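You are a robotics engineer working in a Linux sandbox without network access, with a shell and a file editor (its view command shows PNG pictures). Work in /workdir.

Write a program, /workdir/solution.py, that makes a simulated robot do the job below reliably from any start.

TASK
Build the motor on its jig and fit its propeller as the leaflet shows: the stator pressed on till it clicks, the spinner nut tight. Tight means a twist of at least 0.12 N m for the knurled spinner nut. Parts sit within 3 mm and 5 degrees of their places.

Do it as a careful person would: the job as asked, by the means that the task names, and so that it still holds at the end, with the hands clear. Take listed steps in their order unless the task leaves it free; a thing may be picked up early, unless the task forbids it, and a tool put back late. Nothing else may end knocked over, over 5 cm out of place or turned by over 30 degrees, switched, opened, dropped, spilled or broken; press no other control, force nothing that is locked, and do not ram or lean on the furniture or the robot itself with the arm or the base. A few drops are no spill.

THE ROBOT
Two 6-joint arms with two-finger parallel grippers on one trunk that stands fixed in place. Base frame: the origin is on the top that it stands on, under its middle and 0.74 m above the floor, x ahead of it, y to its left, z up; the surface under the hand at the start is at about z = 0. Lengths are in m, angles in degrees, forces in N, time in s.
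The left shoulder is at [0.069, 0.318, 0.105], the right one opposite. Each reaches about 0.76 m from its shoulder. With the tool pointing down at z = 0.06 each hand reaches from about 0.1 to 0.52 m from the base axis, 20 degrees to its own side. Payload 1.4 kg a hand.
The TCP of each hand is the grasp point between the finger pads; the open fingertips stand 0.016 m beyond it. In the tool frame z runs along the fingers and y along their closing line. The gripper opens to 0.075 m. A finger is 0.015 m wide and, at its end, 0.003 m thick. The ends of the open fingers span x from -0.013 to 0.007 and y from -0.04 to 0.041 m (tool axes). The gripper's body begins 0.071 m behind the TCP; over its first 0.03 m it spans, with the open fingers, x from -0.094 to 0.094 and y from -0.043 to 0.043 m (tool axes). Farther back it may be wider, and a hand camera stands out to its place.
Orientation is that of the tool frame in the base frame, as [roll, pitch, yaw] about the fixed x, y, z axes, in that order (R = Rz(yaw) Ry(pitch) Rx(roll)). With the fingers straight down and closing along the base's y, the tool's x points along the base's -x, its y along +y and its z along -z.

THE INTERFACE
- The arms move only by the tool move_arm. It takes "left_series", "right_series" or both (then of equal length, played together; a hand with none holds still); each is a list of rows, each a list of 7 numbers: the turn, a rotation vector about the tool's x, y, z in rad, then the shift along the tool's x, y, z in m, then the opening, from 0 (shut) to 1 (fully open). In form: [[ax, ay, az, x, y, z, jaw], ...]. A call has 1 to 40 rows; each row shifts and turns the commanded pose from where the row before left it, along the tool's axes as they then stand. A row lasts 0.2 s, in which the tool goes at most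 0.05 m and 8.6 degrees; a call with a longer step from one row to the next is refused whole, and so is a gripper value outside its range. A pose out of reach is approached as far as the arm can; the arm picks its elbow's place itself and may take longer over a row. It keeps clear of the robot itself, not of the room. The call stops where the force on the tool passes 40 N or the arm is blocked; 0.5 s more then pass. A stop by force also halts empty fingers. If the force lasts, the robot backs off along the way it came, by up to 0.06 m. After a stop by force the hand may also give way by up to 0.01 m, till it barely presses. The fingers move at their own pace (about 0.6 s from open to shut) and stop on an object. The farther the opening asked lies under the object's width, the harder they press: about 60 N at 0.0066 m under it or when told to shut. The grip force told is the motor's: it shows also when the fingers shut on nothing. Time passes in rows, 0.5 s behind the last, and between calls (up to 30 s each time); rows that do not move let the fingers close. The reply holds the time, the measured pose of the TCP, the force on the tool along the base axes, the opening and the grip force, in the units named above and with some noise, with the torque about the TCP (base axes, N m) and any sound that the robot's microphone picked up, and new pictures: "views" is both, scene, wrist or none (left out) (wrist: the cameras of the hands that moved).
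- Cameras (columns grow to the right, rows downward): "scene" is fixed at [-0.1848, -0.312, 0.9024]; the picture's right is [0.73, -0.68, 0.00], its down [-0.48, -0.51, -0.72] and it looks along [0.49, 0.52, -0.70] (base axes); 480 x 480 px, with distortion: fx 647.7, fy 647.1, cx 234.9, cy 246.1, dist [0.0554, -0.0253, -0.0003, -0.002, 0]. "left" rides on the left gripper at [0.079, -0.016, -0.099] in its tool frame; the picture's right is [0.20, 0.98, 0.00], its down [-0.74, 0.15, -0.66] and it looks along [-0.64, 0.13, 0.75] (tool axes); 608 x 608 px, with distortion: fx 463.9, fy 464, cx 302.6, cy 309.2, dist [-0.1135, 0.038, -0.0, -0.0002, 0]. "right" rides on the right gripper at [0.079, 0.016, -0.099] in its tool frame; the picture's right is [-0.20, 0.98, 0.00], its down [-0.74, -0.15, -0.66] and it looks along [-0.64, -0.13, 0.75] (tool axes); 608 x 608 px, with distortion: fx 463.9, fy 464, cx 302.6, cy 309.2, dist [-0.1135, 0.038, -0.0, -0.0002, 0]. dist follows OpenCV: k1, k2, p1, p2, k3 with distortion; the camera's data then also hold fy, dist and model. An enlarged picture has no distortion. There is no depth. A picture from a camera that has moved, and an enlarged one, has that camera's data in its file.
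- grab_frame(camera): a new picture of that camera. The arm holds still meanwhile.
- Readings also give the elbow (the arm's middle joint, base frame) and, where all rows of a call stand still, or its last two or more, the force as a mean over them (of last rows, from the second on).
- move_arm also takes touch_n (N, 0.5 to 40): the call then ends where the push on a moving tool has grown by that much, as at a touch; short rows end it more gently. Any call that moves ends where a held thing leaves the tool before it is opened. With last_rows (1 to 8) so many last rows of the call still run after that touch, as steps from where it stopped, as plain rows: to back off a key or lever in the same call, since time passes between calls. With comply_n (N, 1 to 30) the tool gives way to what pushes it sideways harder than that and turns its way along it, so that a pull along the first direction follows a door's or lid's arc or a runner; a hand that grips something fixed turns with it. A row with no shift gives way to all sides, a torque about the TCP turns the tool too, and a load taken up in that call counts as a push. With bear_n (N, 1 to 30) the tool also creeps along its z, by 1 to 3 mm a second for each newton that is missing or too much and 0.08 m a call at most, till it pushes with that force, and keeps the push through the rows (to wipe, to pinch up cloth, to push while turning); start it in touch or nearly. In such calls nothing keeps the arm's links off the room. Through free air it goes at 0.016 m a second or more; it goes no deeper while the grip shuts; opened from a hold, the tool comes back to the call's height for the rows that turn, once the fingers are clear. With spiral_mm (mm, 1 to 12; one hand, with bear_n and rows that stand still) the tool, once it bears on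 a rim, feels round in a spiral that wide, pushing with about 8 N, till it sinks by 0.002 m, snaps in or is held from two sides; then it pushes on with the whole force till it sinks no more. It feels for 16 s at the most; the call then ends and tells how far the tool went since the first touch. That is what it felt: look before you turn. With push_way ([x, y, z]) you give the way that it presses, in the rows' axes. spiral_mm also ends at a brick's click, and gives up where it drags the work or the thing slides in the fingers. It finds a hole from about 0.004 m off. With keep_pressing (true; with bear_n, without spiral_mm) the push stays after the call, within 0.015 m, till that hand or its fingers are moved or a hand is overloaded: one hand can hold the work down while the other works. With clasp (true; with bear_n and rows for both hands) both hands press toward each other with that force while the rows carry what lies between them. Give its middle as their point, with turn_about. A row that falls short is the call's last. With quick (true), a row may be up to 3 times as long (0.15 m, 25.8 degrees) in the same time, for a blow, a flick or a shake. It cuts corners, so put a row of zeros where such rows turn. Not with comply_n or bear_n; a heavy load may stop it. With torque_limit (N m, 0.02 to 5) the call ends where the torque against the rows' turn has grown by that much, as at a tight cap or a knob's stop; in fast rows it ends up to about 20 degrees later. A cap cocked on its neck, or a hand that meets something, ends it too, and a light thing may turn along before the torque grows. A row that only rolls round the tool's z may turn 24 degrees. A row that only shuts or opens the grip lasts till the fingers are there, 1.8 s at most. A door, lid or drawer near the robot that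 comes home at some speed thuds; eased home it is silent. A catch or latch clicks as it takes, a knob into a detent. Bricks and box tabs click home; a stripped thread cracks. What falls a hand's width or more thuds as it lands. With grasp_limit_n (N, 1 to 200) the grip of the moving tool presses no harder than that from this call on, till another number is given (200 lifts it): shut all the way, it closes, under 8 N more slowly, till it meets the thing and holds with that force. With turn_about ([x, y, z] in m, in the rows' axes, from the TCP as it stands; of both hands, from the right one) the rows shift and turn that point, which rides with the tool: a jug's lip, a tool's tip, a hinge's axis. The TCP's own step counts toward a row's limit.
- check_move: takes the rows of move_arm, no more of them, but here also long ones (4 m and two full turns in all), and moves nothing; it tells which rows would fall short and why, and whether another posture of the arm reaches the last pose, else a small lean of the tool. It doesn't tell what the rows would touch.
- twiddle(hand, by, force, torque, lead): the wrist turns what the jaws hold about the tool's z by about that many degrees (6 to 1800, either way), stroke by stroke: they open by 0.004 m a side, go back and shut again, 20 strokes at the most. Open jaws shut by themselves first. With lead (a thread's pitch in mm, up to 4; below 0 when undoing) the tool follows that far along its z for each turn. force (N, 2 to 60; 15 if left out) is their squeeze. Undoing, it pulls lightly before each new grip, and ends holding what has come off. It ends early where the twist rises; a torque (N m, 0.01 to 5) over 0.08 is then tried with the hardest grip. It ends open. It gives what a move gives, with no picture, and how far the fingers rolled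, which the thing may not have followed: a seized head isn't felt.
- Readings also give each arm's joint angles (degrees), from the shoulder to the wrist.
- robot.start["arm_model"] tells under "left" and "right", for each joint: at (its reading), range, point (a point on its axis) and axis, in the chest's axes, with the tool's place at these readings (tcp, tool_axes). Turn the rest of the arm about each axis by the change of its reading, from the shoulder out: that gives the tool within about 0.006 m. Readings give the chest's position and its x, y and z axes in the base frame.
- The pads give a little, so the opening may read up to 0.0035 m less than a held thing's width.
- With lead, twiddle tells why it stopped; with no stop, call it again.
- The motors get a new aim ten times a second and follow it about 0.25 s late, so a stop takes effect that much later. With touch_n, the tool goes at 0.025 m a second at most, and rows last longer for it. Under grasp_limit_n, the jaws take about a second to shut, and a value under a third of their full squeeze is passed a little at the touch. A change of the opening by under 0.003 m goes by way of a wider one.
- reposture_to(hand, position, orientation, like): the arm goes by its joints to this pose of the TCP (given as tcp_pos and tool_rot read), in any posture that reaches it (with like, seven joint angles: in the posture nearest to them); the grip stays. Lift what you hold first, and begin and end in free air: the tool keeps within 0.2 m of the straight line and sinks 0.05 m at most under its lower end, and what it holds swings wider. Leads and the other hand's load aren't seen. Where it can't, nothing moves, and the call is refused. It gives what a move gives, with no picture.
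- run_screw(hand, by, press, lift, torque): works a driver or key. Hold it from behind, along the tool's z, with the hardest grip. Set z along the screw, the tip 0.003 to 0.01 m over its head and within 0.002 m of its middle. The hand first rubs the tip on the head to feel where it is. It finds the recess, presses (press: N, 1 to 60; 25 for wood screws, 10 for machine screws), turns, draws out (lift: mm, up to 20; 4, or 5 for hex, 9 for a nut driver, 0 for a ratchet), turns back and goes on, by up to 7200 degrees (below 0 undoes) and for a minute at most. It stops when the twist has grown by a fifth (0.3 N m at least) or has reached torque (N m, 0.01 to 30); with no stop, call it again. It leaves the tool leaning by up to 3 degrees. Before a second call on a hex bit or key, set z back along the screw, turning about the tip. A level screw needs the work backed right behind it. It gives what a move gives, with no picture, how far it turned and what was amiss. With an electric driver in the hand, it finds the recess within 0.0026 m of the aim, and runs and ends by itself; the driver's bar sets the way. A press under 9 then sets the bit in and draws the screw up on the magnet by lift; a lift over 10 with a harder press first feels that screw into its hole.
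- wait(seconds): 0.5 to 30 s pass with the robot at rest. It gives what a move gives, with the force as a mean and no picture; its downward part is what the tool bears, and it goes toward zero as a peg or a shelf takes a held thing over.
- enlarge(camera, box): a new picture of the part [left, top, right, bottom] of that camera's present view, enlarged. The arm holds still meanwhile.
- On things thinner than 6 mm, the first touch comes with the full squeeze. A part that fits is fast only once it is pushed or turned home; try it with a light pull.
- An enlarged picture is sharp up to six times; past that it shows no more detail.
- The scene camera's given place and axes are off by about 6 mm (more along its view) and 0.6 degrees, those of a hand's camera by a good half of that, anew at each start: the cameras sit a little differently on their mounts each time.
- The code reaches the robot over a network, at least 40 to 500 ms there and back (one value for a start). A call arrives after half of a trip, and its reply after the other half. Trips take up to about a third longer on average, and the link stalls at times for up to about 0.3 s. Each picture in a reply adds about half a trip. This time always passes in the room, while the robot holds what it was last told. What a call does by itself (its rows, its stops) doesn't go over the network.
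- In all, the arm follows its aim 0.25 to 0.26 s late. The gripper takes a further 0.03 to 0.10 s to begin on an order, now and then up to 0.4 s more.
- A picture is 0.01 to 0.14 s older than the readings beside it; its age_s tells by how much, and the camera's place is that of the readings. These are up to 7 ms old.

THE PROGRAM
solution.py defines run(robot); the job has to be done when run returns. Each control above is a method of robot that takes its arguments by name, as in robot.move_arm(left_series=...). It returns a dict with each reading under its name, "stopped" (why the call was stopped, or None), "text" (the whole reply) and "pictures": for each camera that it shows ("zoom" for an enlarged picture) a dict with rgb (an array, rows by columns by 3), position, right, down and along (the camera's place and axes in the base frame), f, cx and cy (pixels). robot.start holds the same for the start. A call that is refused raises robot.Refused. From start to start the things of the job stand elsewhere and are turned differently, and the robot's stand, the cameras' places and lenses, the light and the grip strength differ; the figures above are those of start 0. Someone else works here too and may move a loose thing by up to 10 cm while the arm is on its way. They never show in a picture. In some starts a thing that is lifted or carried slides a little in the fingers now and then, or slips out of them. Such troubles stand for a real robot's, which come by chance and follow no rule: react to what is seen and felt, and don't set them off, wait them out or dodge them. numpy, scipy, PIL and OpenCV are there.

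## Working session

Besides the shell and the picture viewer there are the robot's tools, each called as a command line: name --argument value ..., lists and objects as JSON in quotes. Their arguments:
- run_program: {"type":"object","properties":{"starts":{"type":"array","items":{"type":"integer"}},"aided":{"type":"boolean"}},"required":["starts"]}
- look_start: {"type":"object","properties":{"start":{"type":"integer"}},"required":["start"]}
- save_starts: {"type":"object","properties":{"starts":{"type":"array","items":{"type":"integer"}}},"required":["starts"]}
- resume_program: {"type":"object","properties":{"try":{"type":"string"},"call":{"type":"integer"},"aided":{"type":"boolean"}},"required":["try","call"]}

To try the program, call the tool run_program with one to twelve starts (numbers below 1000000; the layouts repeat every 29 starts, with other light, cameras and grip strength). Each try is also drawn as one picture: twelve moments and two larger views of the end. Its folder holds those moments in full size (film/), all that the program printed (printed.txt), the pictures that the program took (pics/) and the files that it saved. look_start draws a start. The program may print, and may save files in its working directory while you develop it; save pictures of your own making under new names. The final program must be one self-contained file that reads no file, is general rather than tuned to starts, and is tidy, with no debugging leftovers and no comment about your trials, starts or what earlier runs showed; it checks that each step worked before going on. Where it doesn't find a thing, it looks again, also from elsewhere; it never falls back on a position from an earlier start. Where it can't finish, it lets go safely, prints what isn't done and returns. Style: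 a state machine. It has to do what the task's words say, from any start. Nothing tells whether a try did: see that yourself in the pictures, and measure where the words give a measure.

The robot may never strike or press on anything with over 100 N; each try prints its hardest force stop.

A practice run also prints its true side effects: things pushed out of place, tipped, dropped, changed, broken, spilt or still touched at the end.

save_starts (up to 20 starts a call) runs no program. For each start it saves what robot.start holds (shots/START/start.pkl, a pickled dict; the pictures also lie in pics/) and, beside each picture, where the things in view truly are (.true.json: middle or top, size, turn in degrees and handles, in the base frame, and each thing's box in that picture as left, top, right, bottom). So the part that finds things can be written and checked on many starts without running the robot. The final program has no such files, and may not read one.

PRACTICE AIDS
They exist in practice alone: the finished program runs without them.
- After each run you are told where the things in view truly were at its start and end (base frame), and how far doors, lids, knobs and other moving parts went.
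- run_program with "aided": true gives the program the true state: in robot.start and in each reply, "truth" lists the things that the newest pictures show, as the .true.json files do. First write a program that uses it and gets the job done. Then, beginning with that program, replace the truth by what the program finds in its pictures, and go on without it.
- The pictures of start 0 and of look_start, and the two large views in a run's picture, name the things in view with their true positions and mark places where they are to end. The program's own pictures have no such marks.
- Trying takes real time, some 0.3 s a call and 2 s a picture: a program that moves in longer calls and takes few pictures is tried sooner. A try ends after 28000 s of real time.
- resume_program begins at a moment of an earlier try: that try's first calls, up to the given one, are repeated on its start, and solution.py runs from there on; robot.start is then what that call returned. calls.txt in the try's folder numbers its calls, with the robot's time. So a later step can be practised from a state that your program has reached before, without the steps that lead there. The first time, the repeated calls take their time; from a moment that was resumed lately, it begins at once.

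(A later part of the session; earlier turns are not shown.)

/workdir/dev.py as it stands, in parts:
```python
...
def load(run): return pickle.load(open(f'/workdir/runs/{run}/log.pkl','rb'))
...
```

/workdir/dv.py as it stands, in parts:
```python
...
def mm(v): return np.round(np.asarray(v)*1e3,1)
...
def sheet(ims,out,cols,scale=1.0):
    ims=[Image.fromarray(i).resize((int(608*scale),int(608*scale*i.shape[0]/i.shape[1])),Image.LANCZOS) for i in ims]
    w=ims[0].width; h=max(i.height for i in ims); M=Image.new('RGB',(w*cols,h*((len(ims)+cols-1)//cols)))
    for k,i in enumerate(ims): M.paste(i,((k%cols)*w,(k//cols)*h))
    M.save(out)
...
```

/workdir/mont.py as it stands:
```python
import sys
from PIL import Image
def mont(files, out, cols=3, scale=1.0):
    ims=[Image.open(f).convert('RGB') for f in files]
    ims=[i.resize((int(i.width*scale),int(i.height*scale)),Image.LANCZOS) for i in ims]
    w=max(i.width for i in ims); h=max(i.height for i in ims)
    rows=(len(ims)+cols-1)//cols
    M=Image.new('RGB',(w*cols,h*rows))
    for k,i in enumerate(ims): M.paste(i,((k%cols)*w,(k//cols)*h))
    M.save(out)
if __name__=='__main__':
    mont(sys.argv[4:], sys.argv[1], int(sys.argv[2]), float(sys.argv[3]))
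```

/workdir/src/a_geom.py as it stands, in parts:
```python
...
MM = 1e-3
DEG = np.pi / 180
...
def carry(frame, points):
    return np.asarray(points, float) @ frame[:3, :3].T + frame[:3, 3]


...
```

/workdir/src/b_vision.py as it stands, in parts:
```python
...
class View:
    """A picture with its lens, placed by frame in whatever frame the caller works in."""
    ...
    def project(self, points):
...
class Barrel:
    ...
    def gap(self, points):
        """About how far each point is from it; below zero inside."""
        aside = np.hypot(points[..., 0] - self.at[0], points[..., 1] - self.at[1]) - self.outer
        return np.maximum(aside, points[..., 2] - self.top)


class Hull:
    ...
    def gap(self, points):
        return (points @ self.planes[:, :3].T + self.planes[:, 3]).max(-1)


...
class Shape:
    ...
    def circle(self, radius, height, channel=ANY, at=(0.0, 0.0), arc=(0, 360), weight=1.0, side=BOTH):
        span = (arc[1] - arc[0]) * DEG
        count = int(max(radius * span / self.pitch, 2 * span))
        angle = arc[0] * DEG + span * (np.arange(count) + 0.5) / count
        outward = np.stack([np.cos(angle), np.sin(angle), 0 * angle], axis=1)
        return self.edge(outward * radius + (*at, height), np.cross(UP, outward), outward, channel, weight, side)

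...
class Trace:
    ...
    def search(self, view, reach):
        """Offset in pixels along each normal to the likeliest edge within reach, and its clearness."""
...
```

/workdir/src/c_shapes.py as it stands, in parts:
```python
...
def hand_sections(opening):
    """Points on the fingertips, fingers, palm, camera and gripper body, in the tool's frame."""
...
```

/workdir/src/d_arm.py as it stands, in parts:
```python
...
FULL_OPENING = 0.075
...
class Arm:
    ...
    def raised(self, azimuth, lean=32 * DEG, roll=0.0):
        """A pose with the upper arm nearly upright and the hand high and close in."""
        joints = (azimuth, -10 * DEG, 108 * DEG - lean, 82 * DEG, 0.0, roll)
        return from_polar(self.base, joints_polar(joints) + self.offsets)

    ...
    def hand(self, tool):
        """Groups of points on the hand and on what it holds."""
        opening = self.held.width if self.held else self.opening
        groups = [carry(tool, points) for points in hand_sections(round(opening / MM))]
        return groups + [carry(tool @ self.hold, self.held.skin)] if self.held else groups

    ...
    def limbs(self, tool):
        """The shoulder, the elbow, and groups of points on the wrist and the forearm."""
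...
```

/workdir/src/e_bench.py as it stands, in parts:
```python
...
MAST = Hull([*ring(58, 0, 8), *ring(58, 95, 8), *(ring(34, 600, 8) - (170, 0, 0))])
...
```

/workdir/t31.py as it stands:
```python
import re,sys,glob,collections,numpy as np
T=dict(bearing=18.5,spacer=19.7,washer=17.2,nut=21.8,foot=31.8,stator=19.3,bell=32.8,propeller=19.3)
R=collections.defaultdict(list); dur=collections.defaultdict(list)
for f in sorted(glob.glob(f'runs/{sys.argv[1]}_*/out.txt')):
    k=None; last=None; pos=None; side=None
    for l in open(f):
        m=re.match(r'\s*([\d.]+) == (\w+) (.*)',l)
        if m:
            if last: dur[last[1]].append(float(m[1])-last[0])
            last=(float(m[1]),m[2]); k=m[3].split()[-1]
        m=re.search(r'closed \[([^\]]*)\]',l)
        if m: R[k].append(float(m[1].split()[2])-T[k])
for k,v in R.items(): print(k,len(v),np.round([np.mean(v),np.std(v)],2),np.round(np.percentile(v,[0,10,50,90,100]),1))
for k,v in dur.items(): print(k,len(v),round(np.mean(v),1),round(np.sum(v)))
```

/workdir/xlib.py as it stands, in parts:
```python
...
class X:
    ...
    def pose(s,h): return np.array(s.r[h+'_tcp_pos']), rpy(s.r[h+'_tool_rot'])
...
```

```bash
cd /workdir; head -c 9000 runs/025_start5/out.txt; echo; grep mast runs/025_start5/out.txt
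```

```text
{'stopped': None, 'text': 'left hand would fall short: row 6, 7, 8, 9, 10, 11, 12, 13, 14, 15, 16, 17, 18, 19, 20, 21, 22, 23, 24, 25, 26, 27, 28, 29, 30, 31, 32, 33, 34, 35, 36, 37, 38, 39 (row 6: joint 4 at its end (1 is at the shoulder); short by 0.024 m and 11.0 degrees; no clear posture reaches the last pose from here)', 'left hand would fall short': 'row 6, 7, 8, 9, 10, 11, 12, 13, 14, 15, 16, 17, 18, 19, 20, 21, 22, 23, 24, 25, 26, 27, 28, 29, 30, 31, 32, 33, 34, 35, 36, 37, 38, 39 (row 6: joint 4 at its end (1 is at the shoulder); short by 0.024 m and 11.0 degrees; no clear posture reaches the last pose from here)', 'truth': [{'name': 'motor foot', 'centre': [0.143, 0.161, 0.014], 'size': [0.079, 0.079, 0.028], 'yaw': -26.0, 'tilt': 0, 'foot_top_z': [0.0, 0.028]}, {'name': 'ball bearing', 'centre': [0.368, 0.363, 0.017], 'size': [0.019, 0.019, 0.006], 'yaw': -90.0, 'tilt': 0, 'foot_top_z': [0.014, 0.02]}, {'name': 'ball bearing', 'centre': [0.368, 0.259, 0.017], 'size': [0.019, 0.019, 0.006], 'yaw': -90.0, 'tilt': 0, 'foot_top_z': [0.014, 0.02]}, {'name': 'brass spacer', 'centre': [0.366, 0.326, 0.013], 'size': [0.019, 0.019, 0.008], 'yaw': -94.0, 'tilt': 35, 'foot_top_z': [0.004, 0.023]}, {'name': 'rotor bell', 'centre': [0.298, 0.182, 0.027], 'size': [0.054, 0.054, 0.054], 'yaw': 9.0, 'tilt': 0, 'foot_top_z': [0.0, 0.055]}, {'name': 'black propeller', 'centre': [0.388, -0.22, 0.019], 'size': [0.254, 0.026, 0.01], 'yaw': -90.0, 'tilt': 0, 'foot_top_z': [0.014, 0.024]}, {'name': 'red washer', 'centre': [0.368, 0.207, 0.017], 'size': [0.022, 0.022, 0.005], 'yaw': -90.0, 'tilt': 0, 'foot_top_z': [0.014, 0.019]}, {'name': 'copper wound stator', 'centre': [0.19, -0.045, 0.007], 'size': [0.045, 0.045, 0.014], 'yaw': 107.0, 'tilt': 0, 'foot_top_z': [0.0, 0.014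]}, {'name': 'knurled spinner nut', 'centre': [0.343, -0.317, 0.013], 'size': [0.022, 0.022, 0.026], 'yaw': 21.0, 'tilt': 0, 'foot_top_z': [0.0, 0.026]}, {'name': 'leaflet', 'centre': [0.614, 0.064, 0.133], 'size': [0.42, 0.193, 0.265], 'yaw': -96.0, 'tilt': 0, 'foot_top_z': [0.0, 0.265]}, {'name': 'ear defenders', 'centre': [0.618, 0.53, 0.041], 'size': [0.126, 0.191, 0.082], 'yaw': -70.0, 'tilt': 0, 'foot_top_z': [0.0, 0.082], 'handles': [[0.702, 0.561, 0.017]]}]}
brace 28 0 0.054 lean 0 yaw -100 n 8 | left hand would fall short: row 6, 7, 8, 9, 10, 11, 12, 13, 14, 15, 16, 17, 18, 19, 20, 21, 22, 23, 24, 25, 26, 27, 28, 29, 30, 31, 32, 33, 34, 35, 36, 37, 38, 39 (row 6: joint 4 at its end (1 is at the shoulder); short by 0.024 m and 11.0 degrees; no clear posture reaches the last pose from here)
brace 28 0 0.054 lean 0 yaw -75 n 8 | left hand would fall short: row 6, 7, 8, 9, 10, 11, 12, 13, 14, 15, 16, 17, 18, 19, 20, 21, 22, 23, 24, 25, 26, 27, 28, 29, 30, 31, 32, 33, 34, 35, 36, 37, 38, 39 (row 6: joint 4 at its end (1 is at the shoulder); short by 0.027 m and 11.0 degrees; no clear posture reaches the last pose from here)
brace 28 0 0.054 lean 0 yaw -50 n 8 | left hand would fall short: row 6, 7, 8, 9, 10, 11, 12, 13, 14, 15, 16, 17, 18, 19, 20, 21, 22, 23, 24, 25, 26, 27, 28, 29, 30, 31, 32, 33, 34, 35, 36, 37, 38, 39 (row 6: joint 4 at its end (1 is at the shoulder); short by 0.043 m and 14.0 degrees; no clear posture reaches the last pose from here)
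brace 28 0 0.054 lean 0 yaw -25 n 8 | left hand would fall short: row 6, 7, 8, 9, 10, 11, 12, 13, 14, 15, 16, 17, 18, 19, 20, 21, 22, 23, 24, 25, 26, 27, 28, 29, 30, 31, 32, 33, 34, 35, 36, 37, 38, 39 (row 6: joint 4 at its end (1 is at the shoulder); short by 0.053 m and 14.0 degrees; no clear posture reaches the last pose from here)
brace 28 0 0.054 lean 0 yaw 0 n 8 | left hand would fall short: row 6, 7, 8, 9, 10, 11, 12, 13, 14, 15, 16, 17, 18, 19, 20, 21, 22, 23, 24, 25, 26, 27, 28, 29, 30, 31, 32, 33, 34, 35, 36, 37, 38, 39 (row 6: joint 4 at its end (1 is at the shoulder); short by 0.056 m and 12.0 degrees; no clear posture reaches the last pose from here; it does with the tool turned by [-30.0, 3.0, 0.0] degrees about the base axes)
brace 28 0 0.054 lean 0 yaw 25 n 8 | left hand would fall short: row 5, 6, 7, 8, 39 (row 5: joint 4 at its end (1 is at the shoulder); short by 0.021 m and 4.0 degrees; no clear posture reaches the last pose from here; it does with the tool turned by [-14.0, -5.0, 0.0] degrees about the base axes)
brace 28 0 0.054 lean 0 yaw 50 n 6 | left hand would fall short: row 4, 5, 6, 7, 8, 9, 10, 11, 12, 13, 14, 15, 16, 17, 18, 19, 20, 21, 22, 23, 24, 25, 26, 27, 28, 29, 30, 31, 32, 33, 34, 35, 36, 37 (row 4: joint 4 at its end (1 is at the shoulder); short by 0.031 m and 4.0 degrees; no clear posture reaches the last pose from here; it does with the tool turned by [-15.0, 0.0, 0.0] degrees about the base axes)
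brace 28 0 0.054 lean 0 yaw 75 n 6 | left hand would fall short: row 4, 5, 6, 7, 8, 9, 10, 11, 12, 13, 14, 15, 16, 17, 18, 19, 20, 21, 22, 23, 24, 25, 26, 27, 28, 29, 30, 31, 32, 33, 34, 35, 36, 37 (row 4: joint 4 at its end (1 is at the shoulder); short by 0.031 m and 3.0 degrees; no clear posture reaches the last pose from here; it does with the tool turned by [-14.0, -6.0, 0.0] degrees about the base axes)
brace 28 0 0.054 lean 0 yaw 100 n 8 | left hand would fall short: row 6, 7, 8 (row 6: joint 4 at its end (1 is at the shoulder); short by 0.033 m and 4.0 degrees; no clear posture reaches the last pose from here)
brace 28 0 0.054 lean 15 yaw -100 n 8 | left hand would fall short: row 4, 5, 6, 7, 8, 9, 10, 11, 12, 13, 14, 15, 16, 17, 18, 19, 20, 21, 22, 23, 24, 25, 26, 27, 28, 29, 30, 31, 32, 33, 34, 35, 36, 37, 38, 39 (row 4: joint 4 at its end (1 is at the shoulder); short by 0.006 m and 4.0 degrees; no clear posture reaches the last pose from here; it does with the tool turned by [-28.0, 9.0, 6.0] degrees about the base axes)
brace 28 0 0.054 lean 15 yaw -75 n 8 | left hand would fall short: row 6, 7, 8, 9, 10, 11, 12, 13, 14, 15, 16, 17, 18, 19, 20, 21, 22, 23, 24, 25, 26, 27, 28, 29, 30, 31, 32, 33, 34, 35, 36, 37, 38, 39 (row 6: joint 4 at its end (1 is at the shoulder); short by 0.036 m and 14.0 degrees; no clear posture reaches the last pose from here; it does with the tool turned by [-29.0, -4.0, 6.0] degrees about the base axes)
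brace 28 0 0.054 lean 15 yaw -50 n 8 | left hand would fall short: row 8, 9, 10, 11, 12, 13, 14, 15, 16, 17, 18, 19, 20, 21, 22, 23, 33, 34, 35, 36, 37, 38, 39 (row 8: joint 4 at its end (1 is at the shoulder); short by 0.046 m and 14.0 degrees; no clear posture reaches the last pose from here; it does with the tool turned by [-25.0, -16.0, 6.0] degrees about the base axes)
brace 28 0 0.054 lean 15 yaw -25 n 8 | left hand would fall short: row 33, 34, 35, 36, 37, 38, 39 (row 33: the arm would meet the other arm; short by 0.004 m and 0.0 degrees; no clear posture reaches the last pose from here)
brace 28 0 0.054 lean 15 yaw 0 n 8 | left hand would fall short: row 38, 39 (row 38: the arm would meet the other arm; short by 0.004 m and 0.0 degrees; no clear posture reaches the last pose from here; it does with the tool turned by [-9.0, 11.0, -4.0] degrees about the base axes)
brace 28 0 0.054 lean 15 yaw 25 n 7 | left hand would fall short: row 38 (row 38: the arm would meet the other arm; short by 0.004 m and 0.0 degrees; no clear posture reaches the last pose from here; it does with the tool turned by [-13.0, 6.0, -4.0] degrees about the base axes)
brace 28 0 0.054 lean 15 yaw 50 n 5 | left hand would fall short: row 29, 30, 31, 32, 33, 34, 35, 36 (row 29: joint 4 at its end (1 is at the shoulder); short by 0.005 m and 0.0 degrees; no clear posture reaches the last pose from here; it does with the tool turned by [-14.0, 0.0, -4.0] degrees about the base axes)
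brace 28 0 0.054 lean 15 yaw 75 n 4 | left hand would fall short: row 4, 5, 6, 7, 8, 9, 10, 11, 12, 13, 14, 15, 16, 17, 18, 19, 20, 21, 22, 23, 24, 25, 26, 27, 28, 29, 30, 31, 32, 33, 34, 35 (row 4: joint 4 at its end (1 is at the shoulder); short by 0.025 m and 1.0 degrees; no clear posture reaches the last pose from here; it does with the tool turned by [-13.0, -6.0, -4.0] degrees about the base axes)
brace 28 0 0.054 lean 15 yaw 100 n 7 | left hand would fall short: row 5, 6, 7, 8, 9, 10, 11, 12, 13, 14, 15, 16, 17, 18, 19, 20, 21, 22, 23, 24, 25, 26, 27, 28, 29, 30, 31, 32, 33, 34, 35, 36, 37, 38 (row 5: joint 4 at its end (1 is at the shoulder); short by 0.027 m and 3.0 degrees; no clear posture reaches the last pose from here)
brace 28 0 0.034 lean 0 yaw -100 n 8 | left hand would fall short: row 6, 7, 8, 9, 10, 11, 12, 13, 14, 15, 16, 17, 18, 19, 20, 21, 22, 23, 24, 25, 26, 27, 28, 29, 30, 31, 32, 33, 34, 35, 36, 37, 38, 39 (row 6: joint 4 at its end (1 is at the shoulder); short by 0.024 m and 11.0 degrees; no clear posture reaches the last pose from here)
brace 28 0 0.034 lean 0 yaw -75 n 8 | left hand would fall short: row 6, 7, 8, 9, 10, 11, 12, 13, 14, 15, 16, 17, 18, 19, 20, 21, 22, 23, 24, 25, 26, 27, 28, 29, 30, 31, 32, 33, 34, 35, 36, 37, 38, 39 (row 6: joint 4 at its end (1 is
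mast -100 0.14 n 8 | every row is in reach
mast -100 0.0 n 8 | right hand would fall short: row 27, 28, 29, 30, 31, 32, 33, 34, 35 (row 27: the arm would meet the robot's body; short by 0.007 m and 1.0 degrees; no clear posture reaches the last pose from here)
mast -100 -0.1 n 8 | right hand would fall short: row 35 (row 35: the arm would meet the robot's body; short by 0.004 m and 1.0 degrees; no clear posture reaches the last pose from here; it does with the tool turned by [-13.0, 8.0, 0.0] degrees about the base axes)
mast -50 0.14 n 8 | right hand would fall short: row 29, 30, 31, 32, 33, 34, 35 (row 29: the arm would meet the other arm; short by 0.004 m and 0.0 degrees; another posture of the arm reaches the last pose)
mast -50 0.0 n 8 | right hand would fall short: row 27, 28, 29, 30, 31, 32, 33, 34, 35 (row 27: the arm would meet the robot's body; short by 0.013 m and 2.0 degrees; no clear posture reaches the last pose from here)
mast -50 -0.1 n 7 | right hand would fall short: row 31, 32, 33, 34 (row 31: the arm would meet the robot's body; short by 0.009 m and 2.0 degrees; no clear posture reaches the last pose from here; it does with the tool turned by [29.0, 9.0, 0.0] degrees about the base axes)
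mast 0 0.14 n 8 | right hand would fall short: row 8, 9, 10, 11, 12, 13, 23, 24, 25, 26, 27, 28, 29, 30, 31, 32, 33, 34, 35 (row 8: joint 4 at its end (1 is at the shoulder); short by 0.038 m and 5.0 degrees; no clear posture reaches the last pose from here; it does with the tool turned by [9.0, 12.0, 0.0] degrees about the base axes)
mast 0 0.0 n 8 | right hand would fall short: row 26, 27, 28, 29, 30, 31, 32, 33, 34, 35 (row 26: the arm would meet the robot's body; short by 0.011 m and 2.0 degrees; no clear posture reaches the last pose from here)
mast 0 -0.1 n 8 | right hand would fall short: row 27, 28, 29, 30, 31, 32, 33, 34, 35 (row 27: the arm would meet the robot's body; short by 0.012 m and 3.0 degrees; no clear posture reaches the last pose from here; it does with the tool turned by [6.0, -14.0, 0.0] degrees about the base axes)
mast 50 0.14 n 8 | right hand would fall short: row 8, 21, 22, 23, 24, 25, 26, 27, 28, 29, 30, 31, 32, 33, 34, 35 (row 8: joint 4 at its end (1 is at the shoulder); short by 0.008 m and 1.0 degrees; another posture of the arm reaches the last pose)
mast 50 0.0 n 8 | right hand would fall short: row 24, 25, 26, 27, 28, 29, 30, 31, 32, 33, 34, 35 (row 24: the arm would meet the robot's body; short by 0.012 m and 2.0 degrees; no clear posture reaches the last pose from here)
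mast 50 -0.1 n 8 | right hand would fall short: row 26, 27, 28, 29, 30, 31, 32, 33, 34, 35 (row 26: the arm would meet the robot's body; short by 0.011 m and 3.0 degrees; another posture of the arm reaches the last pose)
mast 100 0.14 n 8 | right hand would fall short: row 35 (row 35: the arm would meet the robot's body; short by 0.006 m and 1.0 degrees; no clear posture reaches the last pose from here; it does with the tool turned by [-5.0, 14.0, 0.0] degrees about the base axes)
mast 100 0.0 n 8 | right hand would fall short: row 21, 22, 23, 24, 25, 26, 27, 28, 29, 30, 31, 32, 33, 34, 35 (row 21: the arm would meet the robot's body; short by 0.004 m and 1.0 degrees; no clear posture reaches the last pose from here)
mast 100 -0.1 n 8 | every row is in reach
```

```bash
cd /workdir; python3 - <<'E'
import re
for l in open('runs/025_start5/out.txt'):
    if l.startswith('brace'):
        h,t=l.split('|',1); n=int(h.split()[-1]); m=re.search(r'\(row (\d+): ([^;]*);',t)
        rows=[int(x) for x in re.findall(r'\d+',t.split('(')[0])]
        free=[round(80-4*(r-n-1)) for r in range(n+1,n+32) if r not in rows]
        print(h, (m.group(2)[:28] if m else 'ok'), 'free', (free[0],free[-1]) if free else None)
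exec(open('dv.py').read())
D=pickle.load(open('runs/025_start5/hands.pkl','rb')); ims=[]
for d in D:
    v=View(dict(rgb=d['rgb'],f=d['focal'][0],fy=d['focal'][1],cx=d['centre'][0]+.5,cy=d['centre'][1]+.5,dist=d['dist']),d['frame'])
    im=np.clip(255*(v.rgb/255.)**0.6,0,255).astype(np.uint8)
    for k,g in enumerate([*hand_sections(round(d['w']/MM))]):
        for p in v.project(carry(d['tool'],g)): cv2.circle(im,tuple(int(c) for c in p),2,[(255,0,255),(0,255,0),(0,200,255),(255,255,0),(255,0,0)][k],-1)
    ims.append(im)
sheet(ims,'v/m1.png',3,1.0)
E
```

```text
brace 28 0 0.054 lean 0 yaw -100 n 8  joint 4 at its end (1 is at  free None
brace 28 0 0.054 lean 0 yaw -75 n 8  joint 4 at its end (1 is at  free None
brace 28 0 0.054 lean 0 yaw -50 n 8  joint 4 at its end (1 is at  free None
brace 28 0 0.054 lean 0 yaw -25 n 8  joint 4 at its end (1 is at  free None
brace 28 0 0.054 lean 0 yaw 0 n 8  joint 4 at its end (1 is at  free None
brace 28 0 0.054 lean 0 yaw 25 n 8  joint 4 at its end (1 is at  free (80, -36)
brace 28 0 0.054 lean 0 yaw 50 n 6  joint 4 at its end (1 is at  free None
brace 28 0 0.054 lean 0 yaw 75 n 6  joint 4 at its end (1 is at  free None
brace 28 0 0.054 lean 0 yaw 100 n 8  joint 4 at its end (1 is at  free (80, -40)
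brace 28 0 0.054 lean 15 yaw -100 n 8  joint 4 at its end (1 is at  free None
brace 28 0 0.054 lean 15 yaw -75 n 8  joint 4 at its end (1 is at  free None
brace 28 0 0.054 lean 15 yaw -50 n 8  joint 4 at its end (1 is at  free (20, -12)
brace 28 0 0.054 lean 15 yaw -25 n 8  the arm would meet the other free (80, -12)
brace 28 0 0.054 lean 15 yaw 0 n 8  the arm would meet the other free (80, -32)
brace 28 0 0.054 lean 15 yaw 25 n 7  the arm would meet the other free (80, -36)
brace 28 0 0.054 lean 15 yaw 50 n 5  joint 4 at its end (1 is at  free (80, -8)
brace 28 0 0.054 lean 15 yaw 75 n 4  joint 4 at its end (1 is at  free None
brace 28 0 0.054 lean 15 yaw 100 n 7  joint 4 at its end (1 is at  free None
brace 28 0 0.034 lean 0 yaw -100 n 8  joint 4 at its end (1 is at  free None
brace 28 0 0.034 lean 0 yaw -75 n 8  joint 4 at its end (1 is at  free None
brace 28 0 0.034 lean 0 yaw -50 n 8  joint 4 at its end (1 is at  free None
brace 28 0 0.034 lean 0 yaw -25 n 8  joint 4 at its end (1 is at  free None
brace 28 0 0.034 lean 0 yaw 0 n 8  joint 4 at its end (1 is at  free None
brace 28 0 0.034 lean 0 yaw 25 n 8  joint 4 at its end (1 is at  free (80, -36)
brace 28 0 0.034 lean 0 yaw 50 n 6  joint 4 at its end (1 is at  free None
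brace 28 0 0.034 lean 0 yaw 75 n 6  joint 4 at its end (1 is at  free None
brace 28 0 0.034 lean 0 yaw 100 n 8  joint 4 at its end (1 is at  free (80, -40)
brace 28 0 0.034 lean 15 yaw -100 n 8  joint 4 at its end (1 is at  free None
brace 28 0 0.034 lean 15 yaw -75 n 8  joint 4 at its end (1 is at  free None
brace 28 0 0.034 lean 15 yaw -50 n 8  joint 4 at its end (1 is at  free (20, -36)
brace 28 0 0.034 lean 15 yaw -25 n 8  the arm would meet the other free (80, -36)
brace 28 0 0.034 lean 15 yaw 0 n 8  ok free (80, -40)
brace 28 0 0.034 lean 15 yaw 25 n 7  ok free (80, -40)
brace 28 0 0.034 lean 15 yaw 50 n 5  joint 4 at its end (1 is at  free (80, -8)
brace 28 0 0.034 lean 15 yaw 75 n 4  joint 4 at its end (1 is at  free None
brace 28 0 0.034 lean 15 yaw 100 n 7  joint 4 at its end (1 is at  free None
brace 30 90 0.0 lean 0 yaw -100 n 8  joint 4 at its end (1 is at  free None
brace 30 90 0.0 lean 0 yaw -75 n 8  joint 4 at its end (1 is at  free None
brace 30 90 0.0 lean 0 yaw -50 n 8  joint 4 at its end (1 is at  free None
brace 30 90 0.0 lean 0 yaw -25 n 8  joint 4 at its end (1 is at  free None
brace 30 90 0.0 lean 0 yaw 0 n 8  joint 4 at its end (1 is at  free None
brace 30 90 0.0 lean 0 yaw 25 n 8  joint 4 at its end (1 is at  free (80, -36)
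brace 30 90 0.0 lean 0 yaw 50 n 6  joint 4 at its end (1 is at  free None
brace 30 90 0.0 lean 0 yaw 75 n 6  joint 4 at its end (1 is at  free None
brace 30 90 0.0 lean 0 yaw 100 n 8  joint 4 at its end (1 is at  free (80, -40)
brace 30 90 0.0 lean 15 yaw -100 n 8  joint 4 at its end (1 is at  free None
brace 30 90 0.0 lean 15 yaw -75 n 8  joint 4 at its end (1 is at  free None
brace 30 90 0.0 lean 15 yaw -50 n 8  joint 4 at its end (1 is at  free (20, -40)
brace 30 90 0.0 lean 15 yaw -25 n 8  ok free (80, -40)
brace 30 90 0.0 lean 15 yaw 0 n 8  ok free (80, -40)
brace 30 90 0.0 lean 15 yaw 25 n 7  ok free (80, -40)
brace 30 90 0.0 lean 15 yaw 50 n 5  joint 4 at its end (1 is at  free (80, -8)
brace 30 90 0.0 lean 15 yaw 75 n 5  joint 4 at its end (1 is at  free None
brace 30 90 0.0 lean 15 yaw 100 n 7  joint 4 at its end (1 is at  free None
brace 28 35 0.034 lean 0 yaw -100 n 8  joint 4 at its end (1 is at  free None
brace 28 35 0.034 lean 0 yaw -75 n 8  joint 4 at its end (1 is at  free None
brace 28 35 0.034 lean 0 yaw -50 n 8  joint 4 at its end (1 is at  free None
brace 28 35 0.034 lean 0 yaw -25 n 8  joint 4 at its end (1 is at  free None
brace 28 35 0.034 lean 0 yaw 0 n 8  joint 4 at its end (1 is at  free None
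brace 28 35 0.034 lean 0 yaw 25 n 8  joint 4 at its end (1 is at  free (80, -36)
brace 28 35 0.034 lean 0 yaw 50 n 6  joint 4 at its end (1 is at  free None
brace 28 35 0.034 lean 0 yaw 75 n 6  joint 4 at its end (1 is at  free None
brace 28 35 0.034 lean 0 yaw 100 n 8  joint 4 at its end (1 is at  free (80, -40)
brace 28 35 0.034 lean 15 yaw -100 n 8  joint 4 at its end (1 is at  free None
brace 28 35 0.034 lean 15 yaw -75 n 8  joint 4 at its end (1 is at  free None
brace 28 35 0.034 lean 15 yaw -50 n 8  joint 4 at its end (1 is at  free (36, -40)
brace 28 35 0.034 lean 15 yaw -25 n 8  the arm would meet the other free (80, -24)
brace 28 35 0.034 lean 15 yaw 0 n 8  ok free (80, -40)
brace 28 35 0.034 lean 15 yaw 25 n 7  ok free (80, -40)
brace 28 35 0.034 lean 15 yaw 50 n 5  joint 4 at its end (1 is at  free (80, -12)
brace 28 35 0.034 lean 15 yaw 75 n 5  joint 4 at its end (1 is at  free None
brace 28 35 0.034 lean 15 yaw 100 n 7  joint 4 at its end (1 is at  free None
```

View /workdir/v/m1.png

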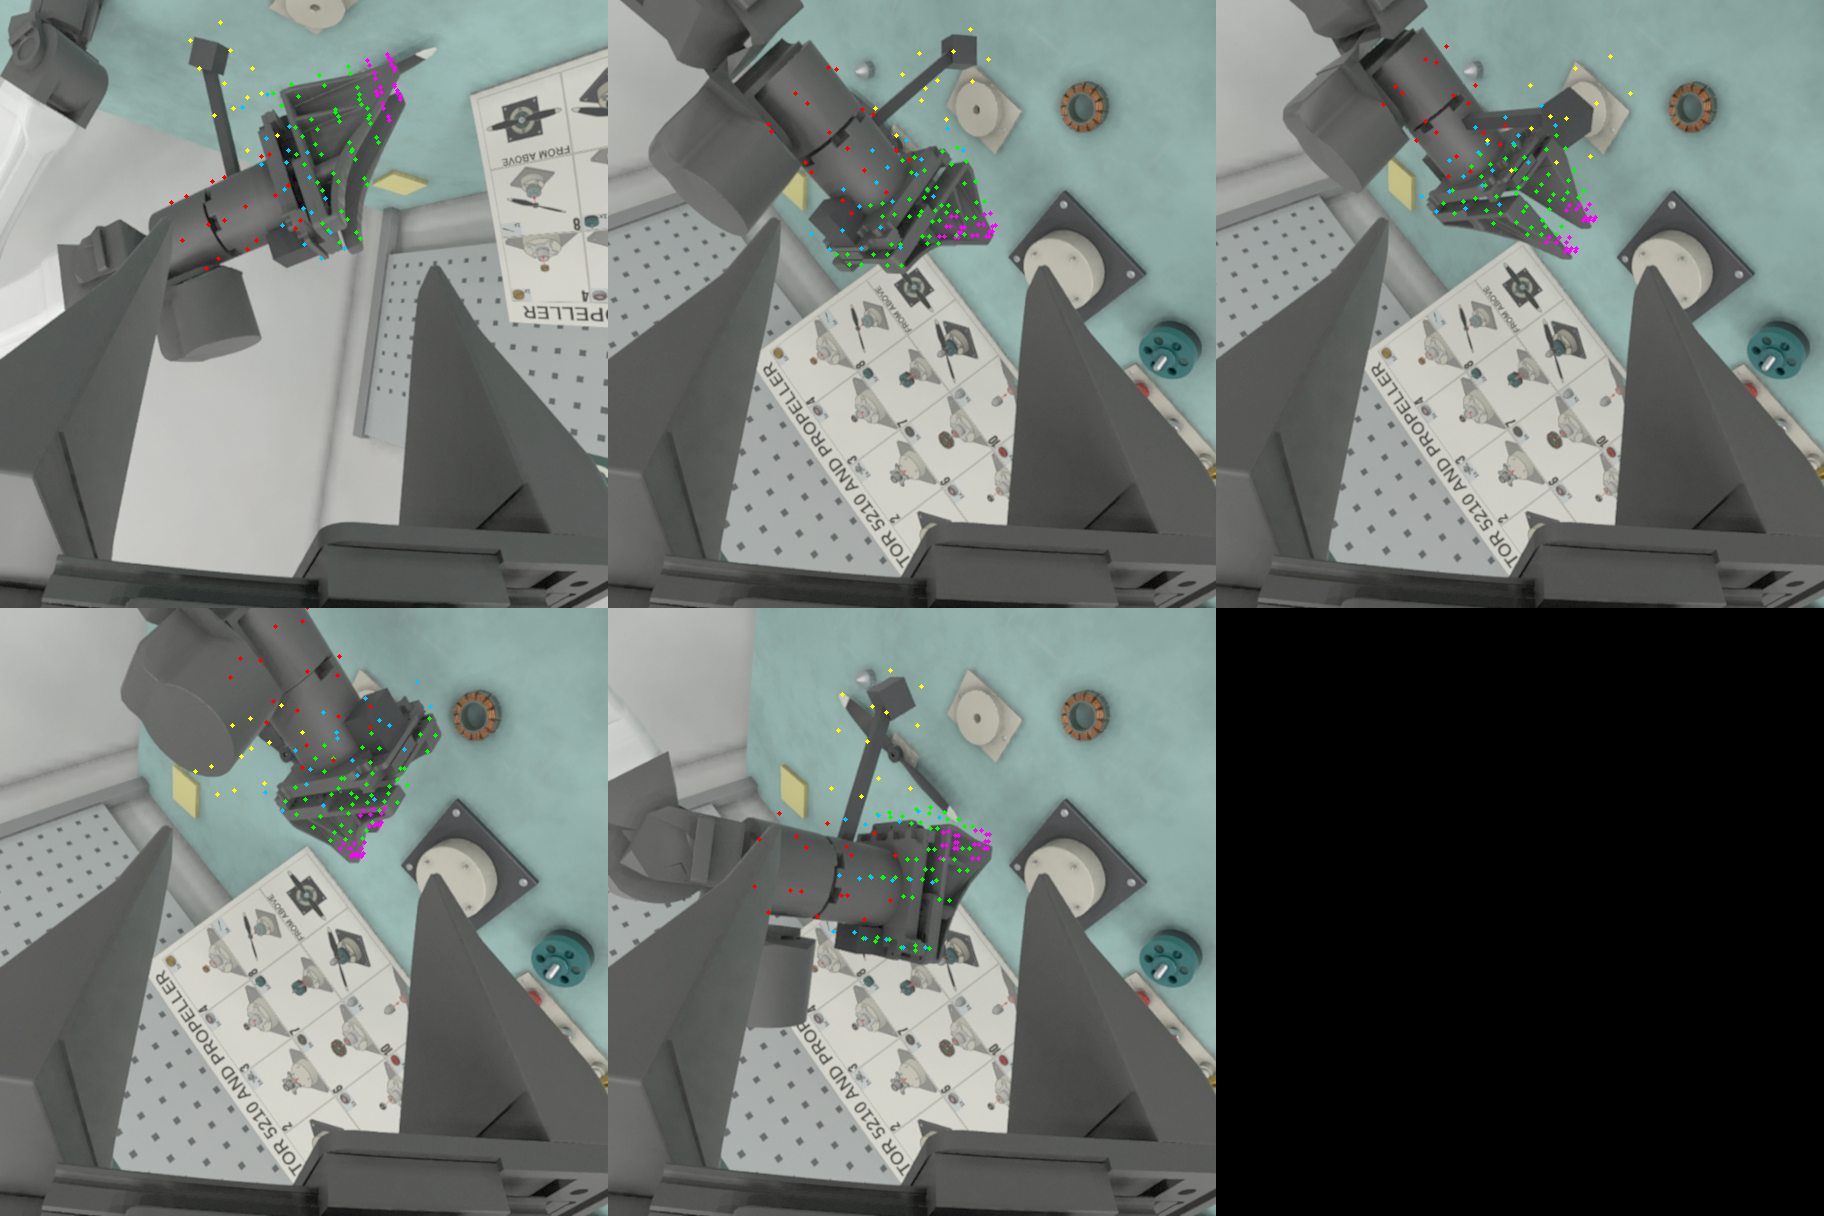

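```bash
cd /workdir; cat > t32.py <<'E'
exec(open('dv.py').read())
import re
class FakeArm(Arm):
    def __init__(s,side):
        s.side,s.outward=side,1 if side=='left' else -1; s.base=np.array([0.06,0.3*s.outward,0.105]); s.opening=FULL_OPENING; s.offsets=np.zeros(6)
        s.mount=pose((0.079,-0.016*s.outward,-0.099),Rotation.from_matrix(np.array([[0.2*s.outward,0.98,0],[-0.74,0.15*s.outward,-0.66],[-0.64,0.13*s.outward,0.75]]).T).as_matrix())
        s.held=s.hold=None; s.parked=True; s._tool=s.raised(20*DEG*s.outward)
        s.lens=View(dict(rgb=np.zeros((608,608,3),np.uint8),f=464,cx=303,cy=309,dist=[-.1135,.038,0,0,0]),s.mount)
    tool=property(lambda s:s._tool)
if __name__=='__main__':
    R=FakeArm('right'); R.opening=0.034
    for r in pickle.load(open('runs/025_start5/mast.pkl','rb')):
        m=re.search(r'\(row (\d+): the arm would meet the robot',r['text'])
        def gaps(p):
            sh,el,gr=R.limbs(p); return [round(MAST.gap(g).min()*1e3) for g in R.hand(p)+gr]
        if m:
            k=int(m.group(1))-1; print('hit',mm(r['poses'][k][:3,3]),gaps(r['poses'][k]),'last ok',gaps(r['poses'][k-1]))
        elif 'every' in r['text']: print('ok',mm(r['poses'][-1][:3,3]),gaps(r['poses'][-1]), np.min([gaps(p) for p in r['poses']],axis=0))
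E
python3 t32.py; sed -n '/INSPECT stator/,$p' runs/024_start15/out.txt | head -12 | cut -c1-250; grep -n "about" runs/024_start1/out.txt | sed -n 7,14p | cut -c1-250
```

```text
ok [-20.  140.   35.8] [56, 52, 40, 57, 58, 121, 28] [ 56  49  37  54  58 121  28]
hit [60.   0.  35.8] [-2, -4, 3, -37, 23, 54, 72] last ok [7, 4, 12, -44, 32, 64, 81]
hit [ -20.  -100.    35.8] [11, 6, -3, 23, 14, -39, 50] last ok [15, 12, 1, 20, 19, -33, 60]
hit [60.   0.  35.8] [-13, -18, -10, -35, 23, 57, 71] last ok [-3, -7, 0, -33, 32, 67, 80]
hit [  10.  -100.    35.8] [6, -17, -24, 44, -7, -17, 37] last ok [10, -5, -12, 41, 4, -6, 45]
hit [70.   0.  35.8] [-10, -16, -26, -1, 8, 53, 58] last ok [-1, -8, -17, 7, 18, 58, 68]
hit [  60.  -100.    35.8] [25, -26, -31, 72, 2, 3, 52] last ok [28, -13, -19, 74, 13, 15, 63]
hit [90.   0.  35.8] [-5, -18, -24, 43, -7, 35, 43] last ok [5, -7, -16, 50, 3, 42, 53]
hit [  70.  -100.    35.8] [31, -25, -15, 83, 2, -11, 43] last ok [39, -19, -12, 92, 4, -3, 47]
hit [-20.  140.   35.8] [55, 45, 31, 63, 44, 112, -17] last ok [52, 42, 30, 66, 44, 111, -9]
hit [120.    0.   35.8] [36, -22, -21, 90, -1, 29, 46] last ok [45, -15, -11, 98, 8, 40, 55]
ok [ -20.  -100.    35.8] [22, 13, 10, -4, 41, -13, 38] [ 16   9   0  -4  26 -49  38]
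 254.5 == INSPECT stator
 254.5    grasp by left direct True roll 60 lean 0 strip 
 254.5    route left 2 stops to [120.4 353.3 117.9] crowd 0.83 slack 2.9
 263.0    #82 about left [-43. -41.   0. 129.  81.  90.   0.] leaflet True nut[406 108]0.71 prop[339 -75]0.60 bell[106 -33]0.63 wash[325 355]0.89
 263.0    #83 stator [144.2 380.9   0.2] tilt [ 0.7 -0.4] yaw -5.3 sup 0.4 moved [-4.5  2.6  1.4]
 263.0    #84 stator [143.8 380.3   1.5] tilt [ 0.1 -0. ] yaw -7.0 sup 0.38 moved [-5.   2.   2.6]
 263.0 == FIND stator
 263.0    route left 2 stops to [277.5 454.6 175.9] crowd 0.0 slack 2.9
 274.5    #85 about left [-45. -10.   0. 103.  82.  90. 112.] leaflet True nut[406 108]0.71 prop[339 -75]0.60 bell[106 -33]0.63 wash[325 355]0.89 stat[144 381]0.64
 274.5 == FIND stator
 274.5 == INSPECT stator
 274.5    grasp by left direct True roll -60 lean 0 strip 
27:  71.2    #11 about right [45. 15.  0. 93. 70. 94. -1.] leaflet True jig[269 -91]0.78
32:  86.6    #13 about right [-30. -10.   0.  88.  82.  90. 112.] leaflet True bear[311 124]0.60 wash[315  71]0.82 bear[299 228]0.55 stat[224 130]0.62 prop[ 343 -362]0.57 bell[ 148 -110]0.77 nut[ 212 -383]0.56
36:  98.8    #14 about left [ 15. -10.   0.  88.  82.  90. 112.] leaflet True wash[315  71]0.82 prop[ 343 -362]0.57 bell[ 148 -110]0.77 nut[ 212 -383]0.56 bear[298 224]0.64 bear[302 119]0.74 spac[300 171]0.69 stat[225 129]0.64
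39: 111.0    #15 about left [  90.  -10.    0.   88.   82.   90. -112.] leaflet True wash[315  71]0.82 prop[ 343 -362]0.57 bell[ 148 -110]0.77 nut[ 212 -383]0.56 bear[298 224]0.64 bear[302 119]0.74 spac[300 171]0.69 stat[225 129]0.64 foot[ 13 134]0.7
46: 130.2    #16 about right [100.  36.   0.  56.  80.  94. -57.] leaflet True wash[315  71]0.82 prop[ 343 -362]0.57 bell[ 148 -110]0.77 nut[ 212 -383]0.56 bear[298 224]0.64 bear[302 119]0.74 spac[300 171]0.69 stat[225 129]0.64 foot[ 15 148]0.74
62: 583.1    #23 about right [100.  32.   0.  64.  73.  94. -57.] leaflet True wash[315  71]0.82 prop[ 343 -362]0.57 bell[ 148 -110]0.77 nut[ 212 -383]0.56 bear[298 224]0.64 bear[302 119]0.74 spac[300 171]0.69 stat[225 129]0.64
78:1025.2    #30 about right [98. 11.  0. 66. 76. 94. 36.] leaflet True wash[315  71]0.82 prop[ 343 -362]0.57 bell[ 148 -110]0.77 nut[ 212 -383]0.56 bear[298 224]0.64 bear[302 119]0.74 spac[300 171]0.69 stat[225 129]0.64 spac[331 192]0.66
83:1034.2    #33 about right [  75.  -10.    0.   88.   82.   90. -112.] leaflet True wash[315  71]0.82 prop[ 343 -362]0.57 bell[ 148 -110]0.77 nut[ 212 -383]0.56 bear[298 224]0.64 bear[302 119]0.74 spac[300 171]0.69 stat[225 129]0.64 spac[331 192]0.
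```

View /workdir/runs/024_start1/film/04_210s.png

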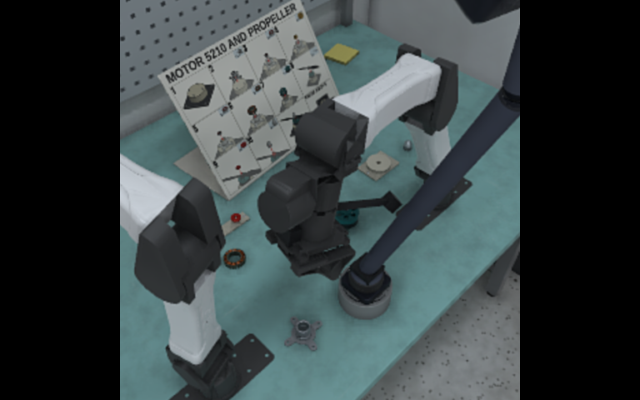

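```bash
cd /workdir; R=runs/024_start15; python3 mont.py v/m1.png 3 0.8 $R/s082.jpg $R/s083.jpg $R/s085.jpg; for s in 4 17 15; do echo == $s; grep "route" runs/024_start$s/out.txt | awk '{for(i=1;i<=NF;i++) if($i=="crowd" && $(i+1)>0.3) print}' | cut -c1-150; grep "!!" runs/024_start$s/out.txt | head -3; done; python3 t31.py 024 | cut -c1-250
```

```text
== 4
1095.3 !! TROUBLE TIGHTEN there is no room to turn the nut
== 17
1046.5 !! TROUBLE TIGHTEN there is no room to turn the nut
1095.0 !! TROUBLE BRACE the fingertips do not rest on the bell
1230.9 !! TROUBLE TIGHTEN there is no room to turn the nut
== 15
  45.0    route left 2 stops to [122.1 271.3 162.2] crowd 2.47 slack 2.9
  50.5    route left 2 stops to [251.4 261.9 192.6] crowd 1.33 slack 2.9
 254.5    route left 2 stops to [120.4 353.3 117.9] crowd 0.83 slack 2.9
 274.5 !! TROUBLE INSPECT there is no place to look from
 278.5 !! TROUBLE INSPECT there is no place to look from
 282.1 !! TROUBLE INSPECT there is no place to look from
foot 4 [0.6  0.55] [0.  0.1 0.5 1.2 1.4]
bearing 9 [-0.38  1.57] [-4.4 -2.   0.4  0.7  0.8]
spacer 4 [-0.3   0.55] [-0.9 -0.8 -0.4  0.3  0.6]
stator 2 [0.7 0.6] [0.1 0.2 0.7 1.2 1.3]
bell 2 [0.25 0.35] [-0.1 -0.   0.3  0.5  0.6]
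propeller 3 [0.97 0.34] [0.5 0.6 1.1 1.3 1.3]
washer 4 [-0.55  1.68] [-3.4 -2.4  0.2  0.7  0.8]
nut 70 [0.46 0.92] [-2.1 -0.6  0.5  1.5  2.5]
WAKE 4 14.2 57
SCOUT 12 3.3 39
GAUGE 4 41.4 166
SURVEY 14 8.5 120
FIND 40 0.6 25
INSPECT 44 7.1 312
GRASP 34 42.6 1449
RECOVER 18 7.0 127
FIT 23 24.2 556
RELAY 10 15.1 151
FINISH 1 0.0 0
CHECK 22 2.3 52
BRACE 8 193.3 1546
ALIGN 2 46.3 93
```

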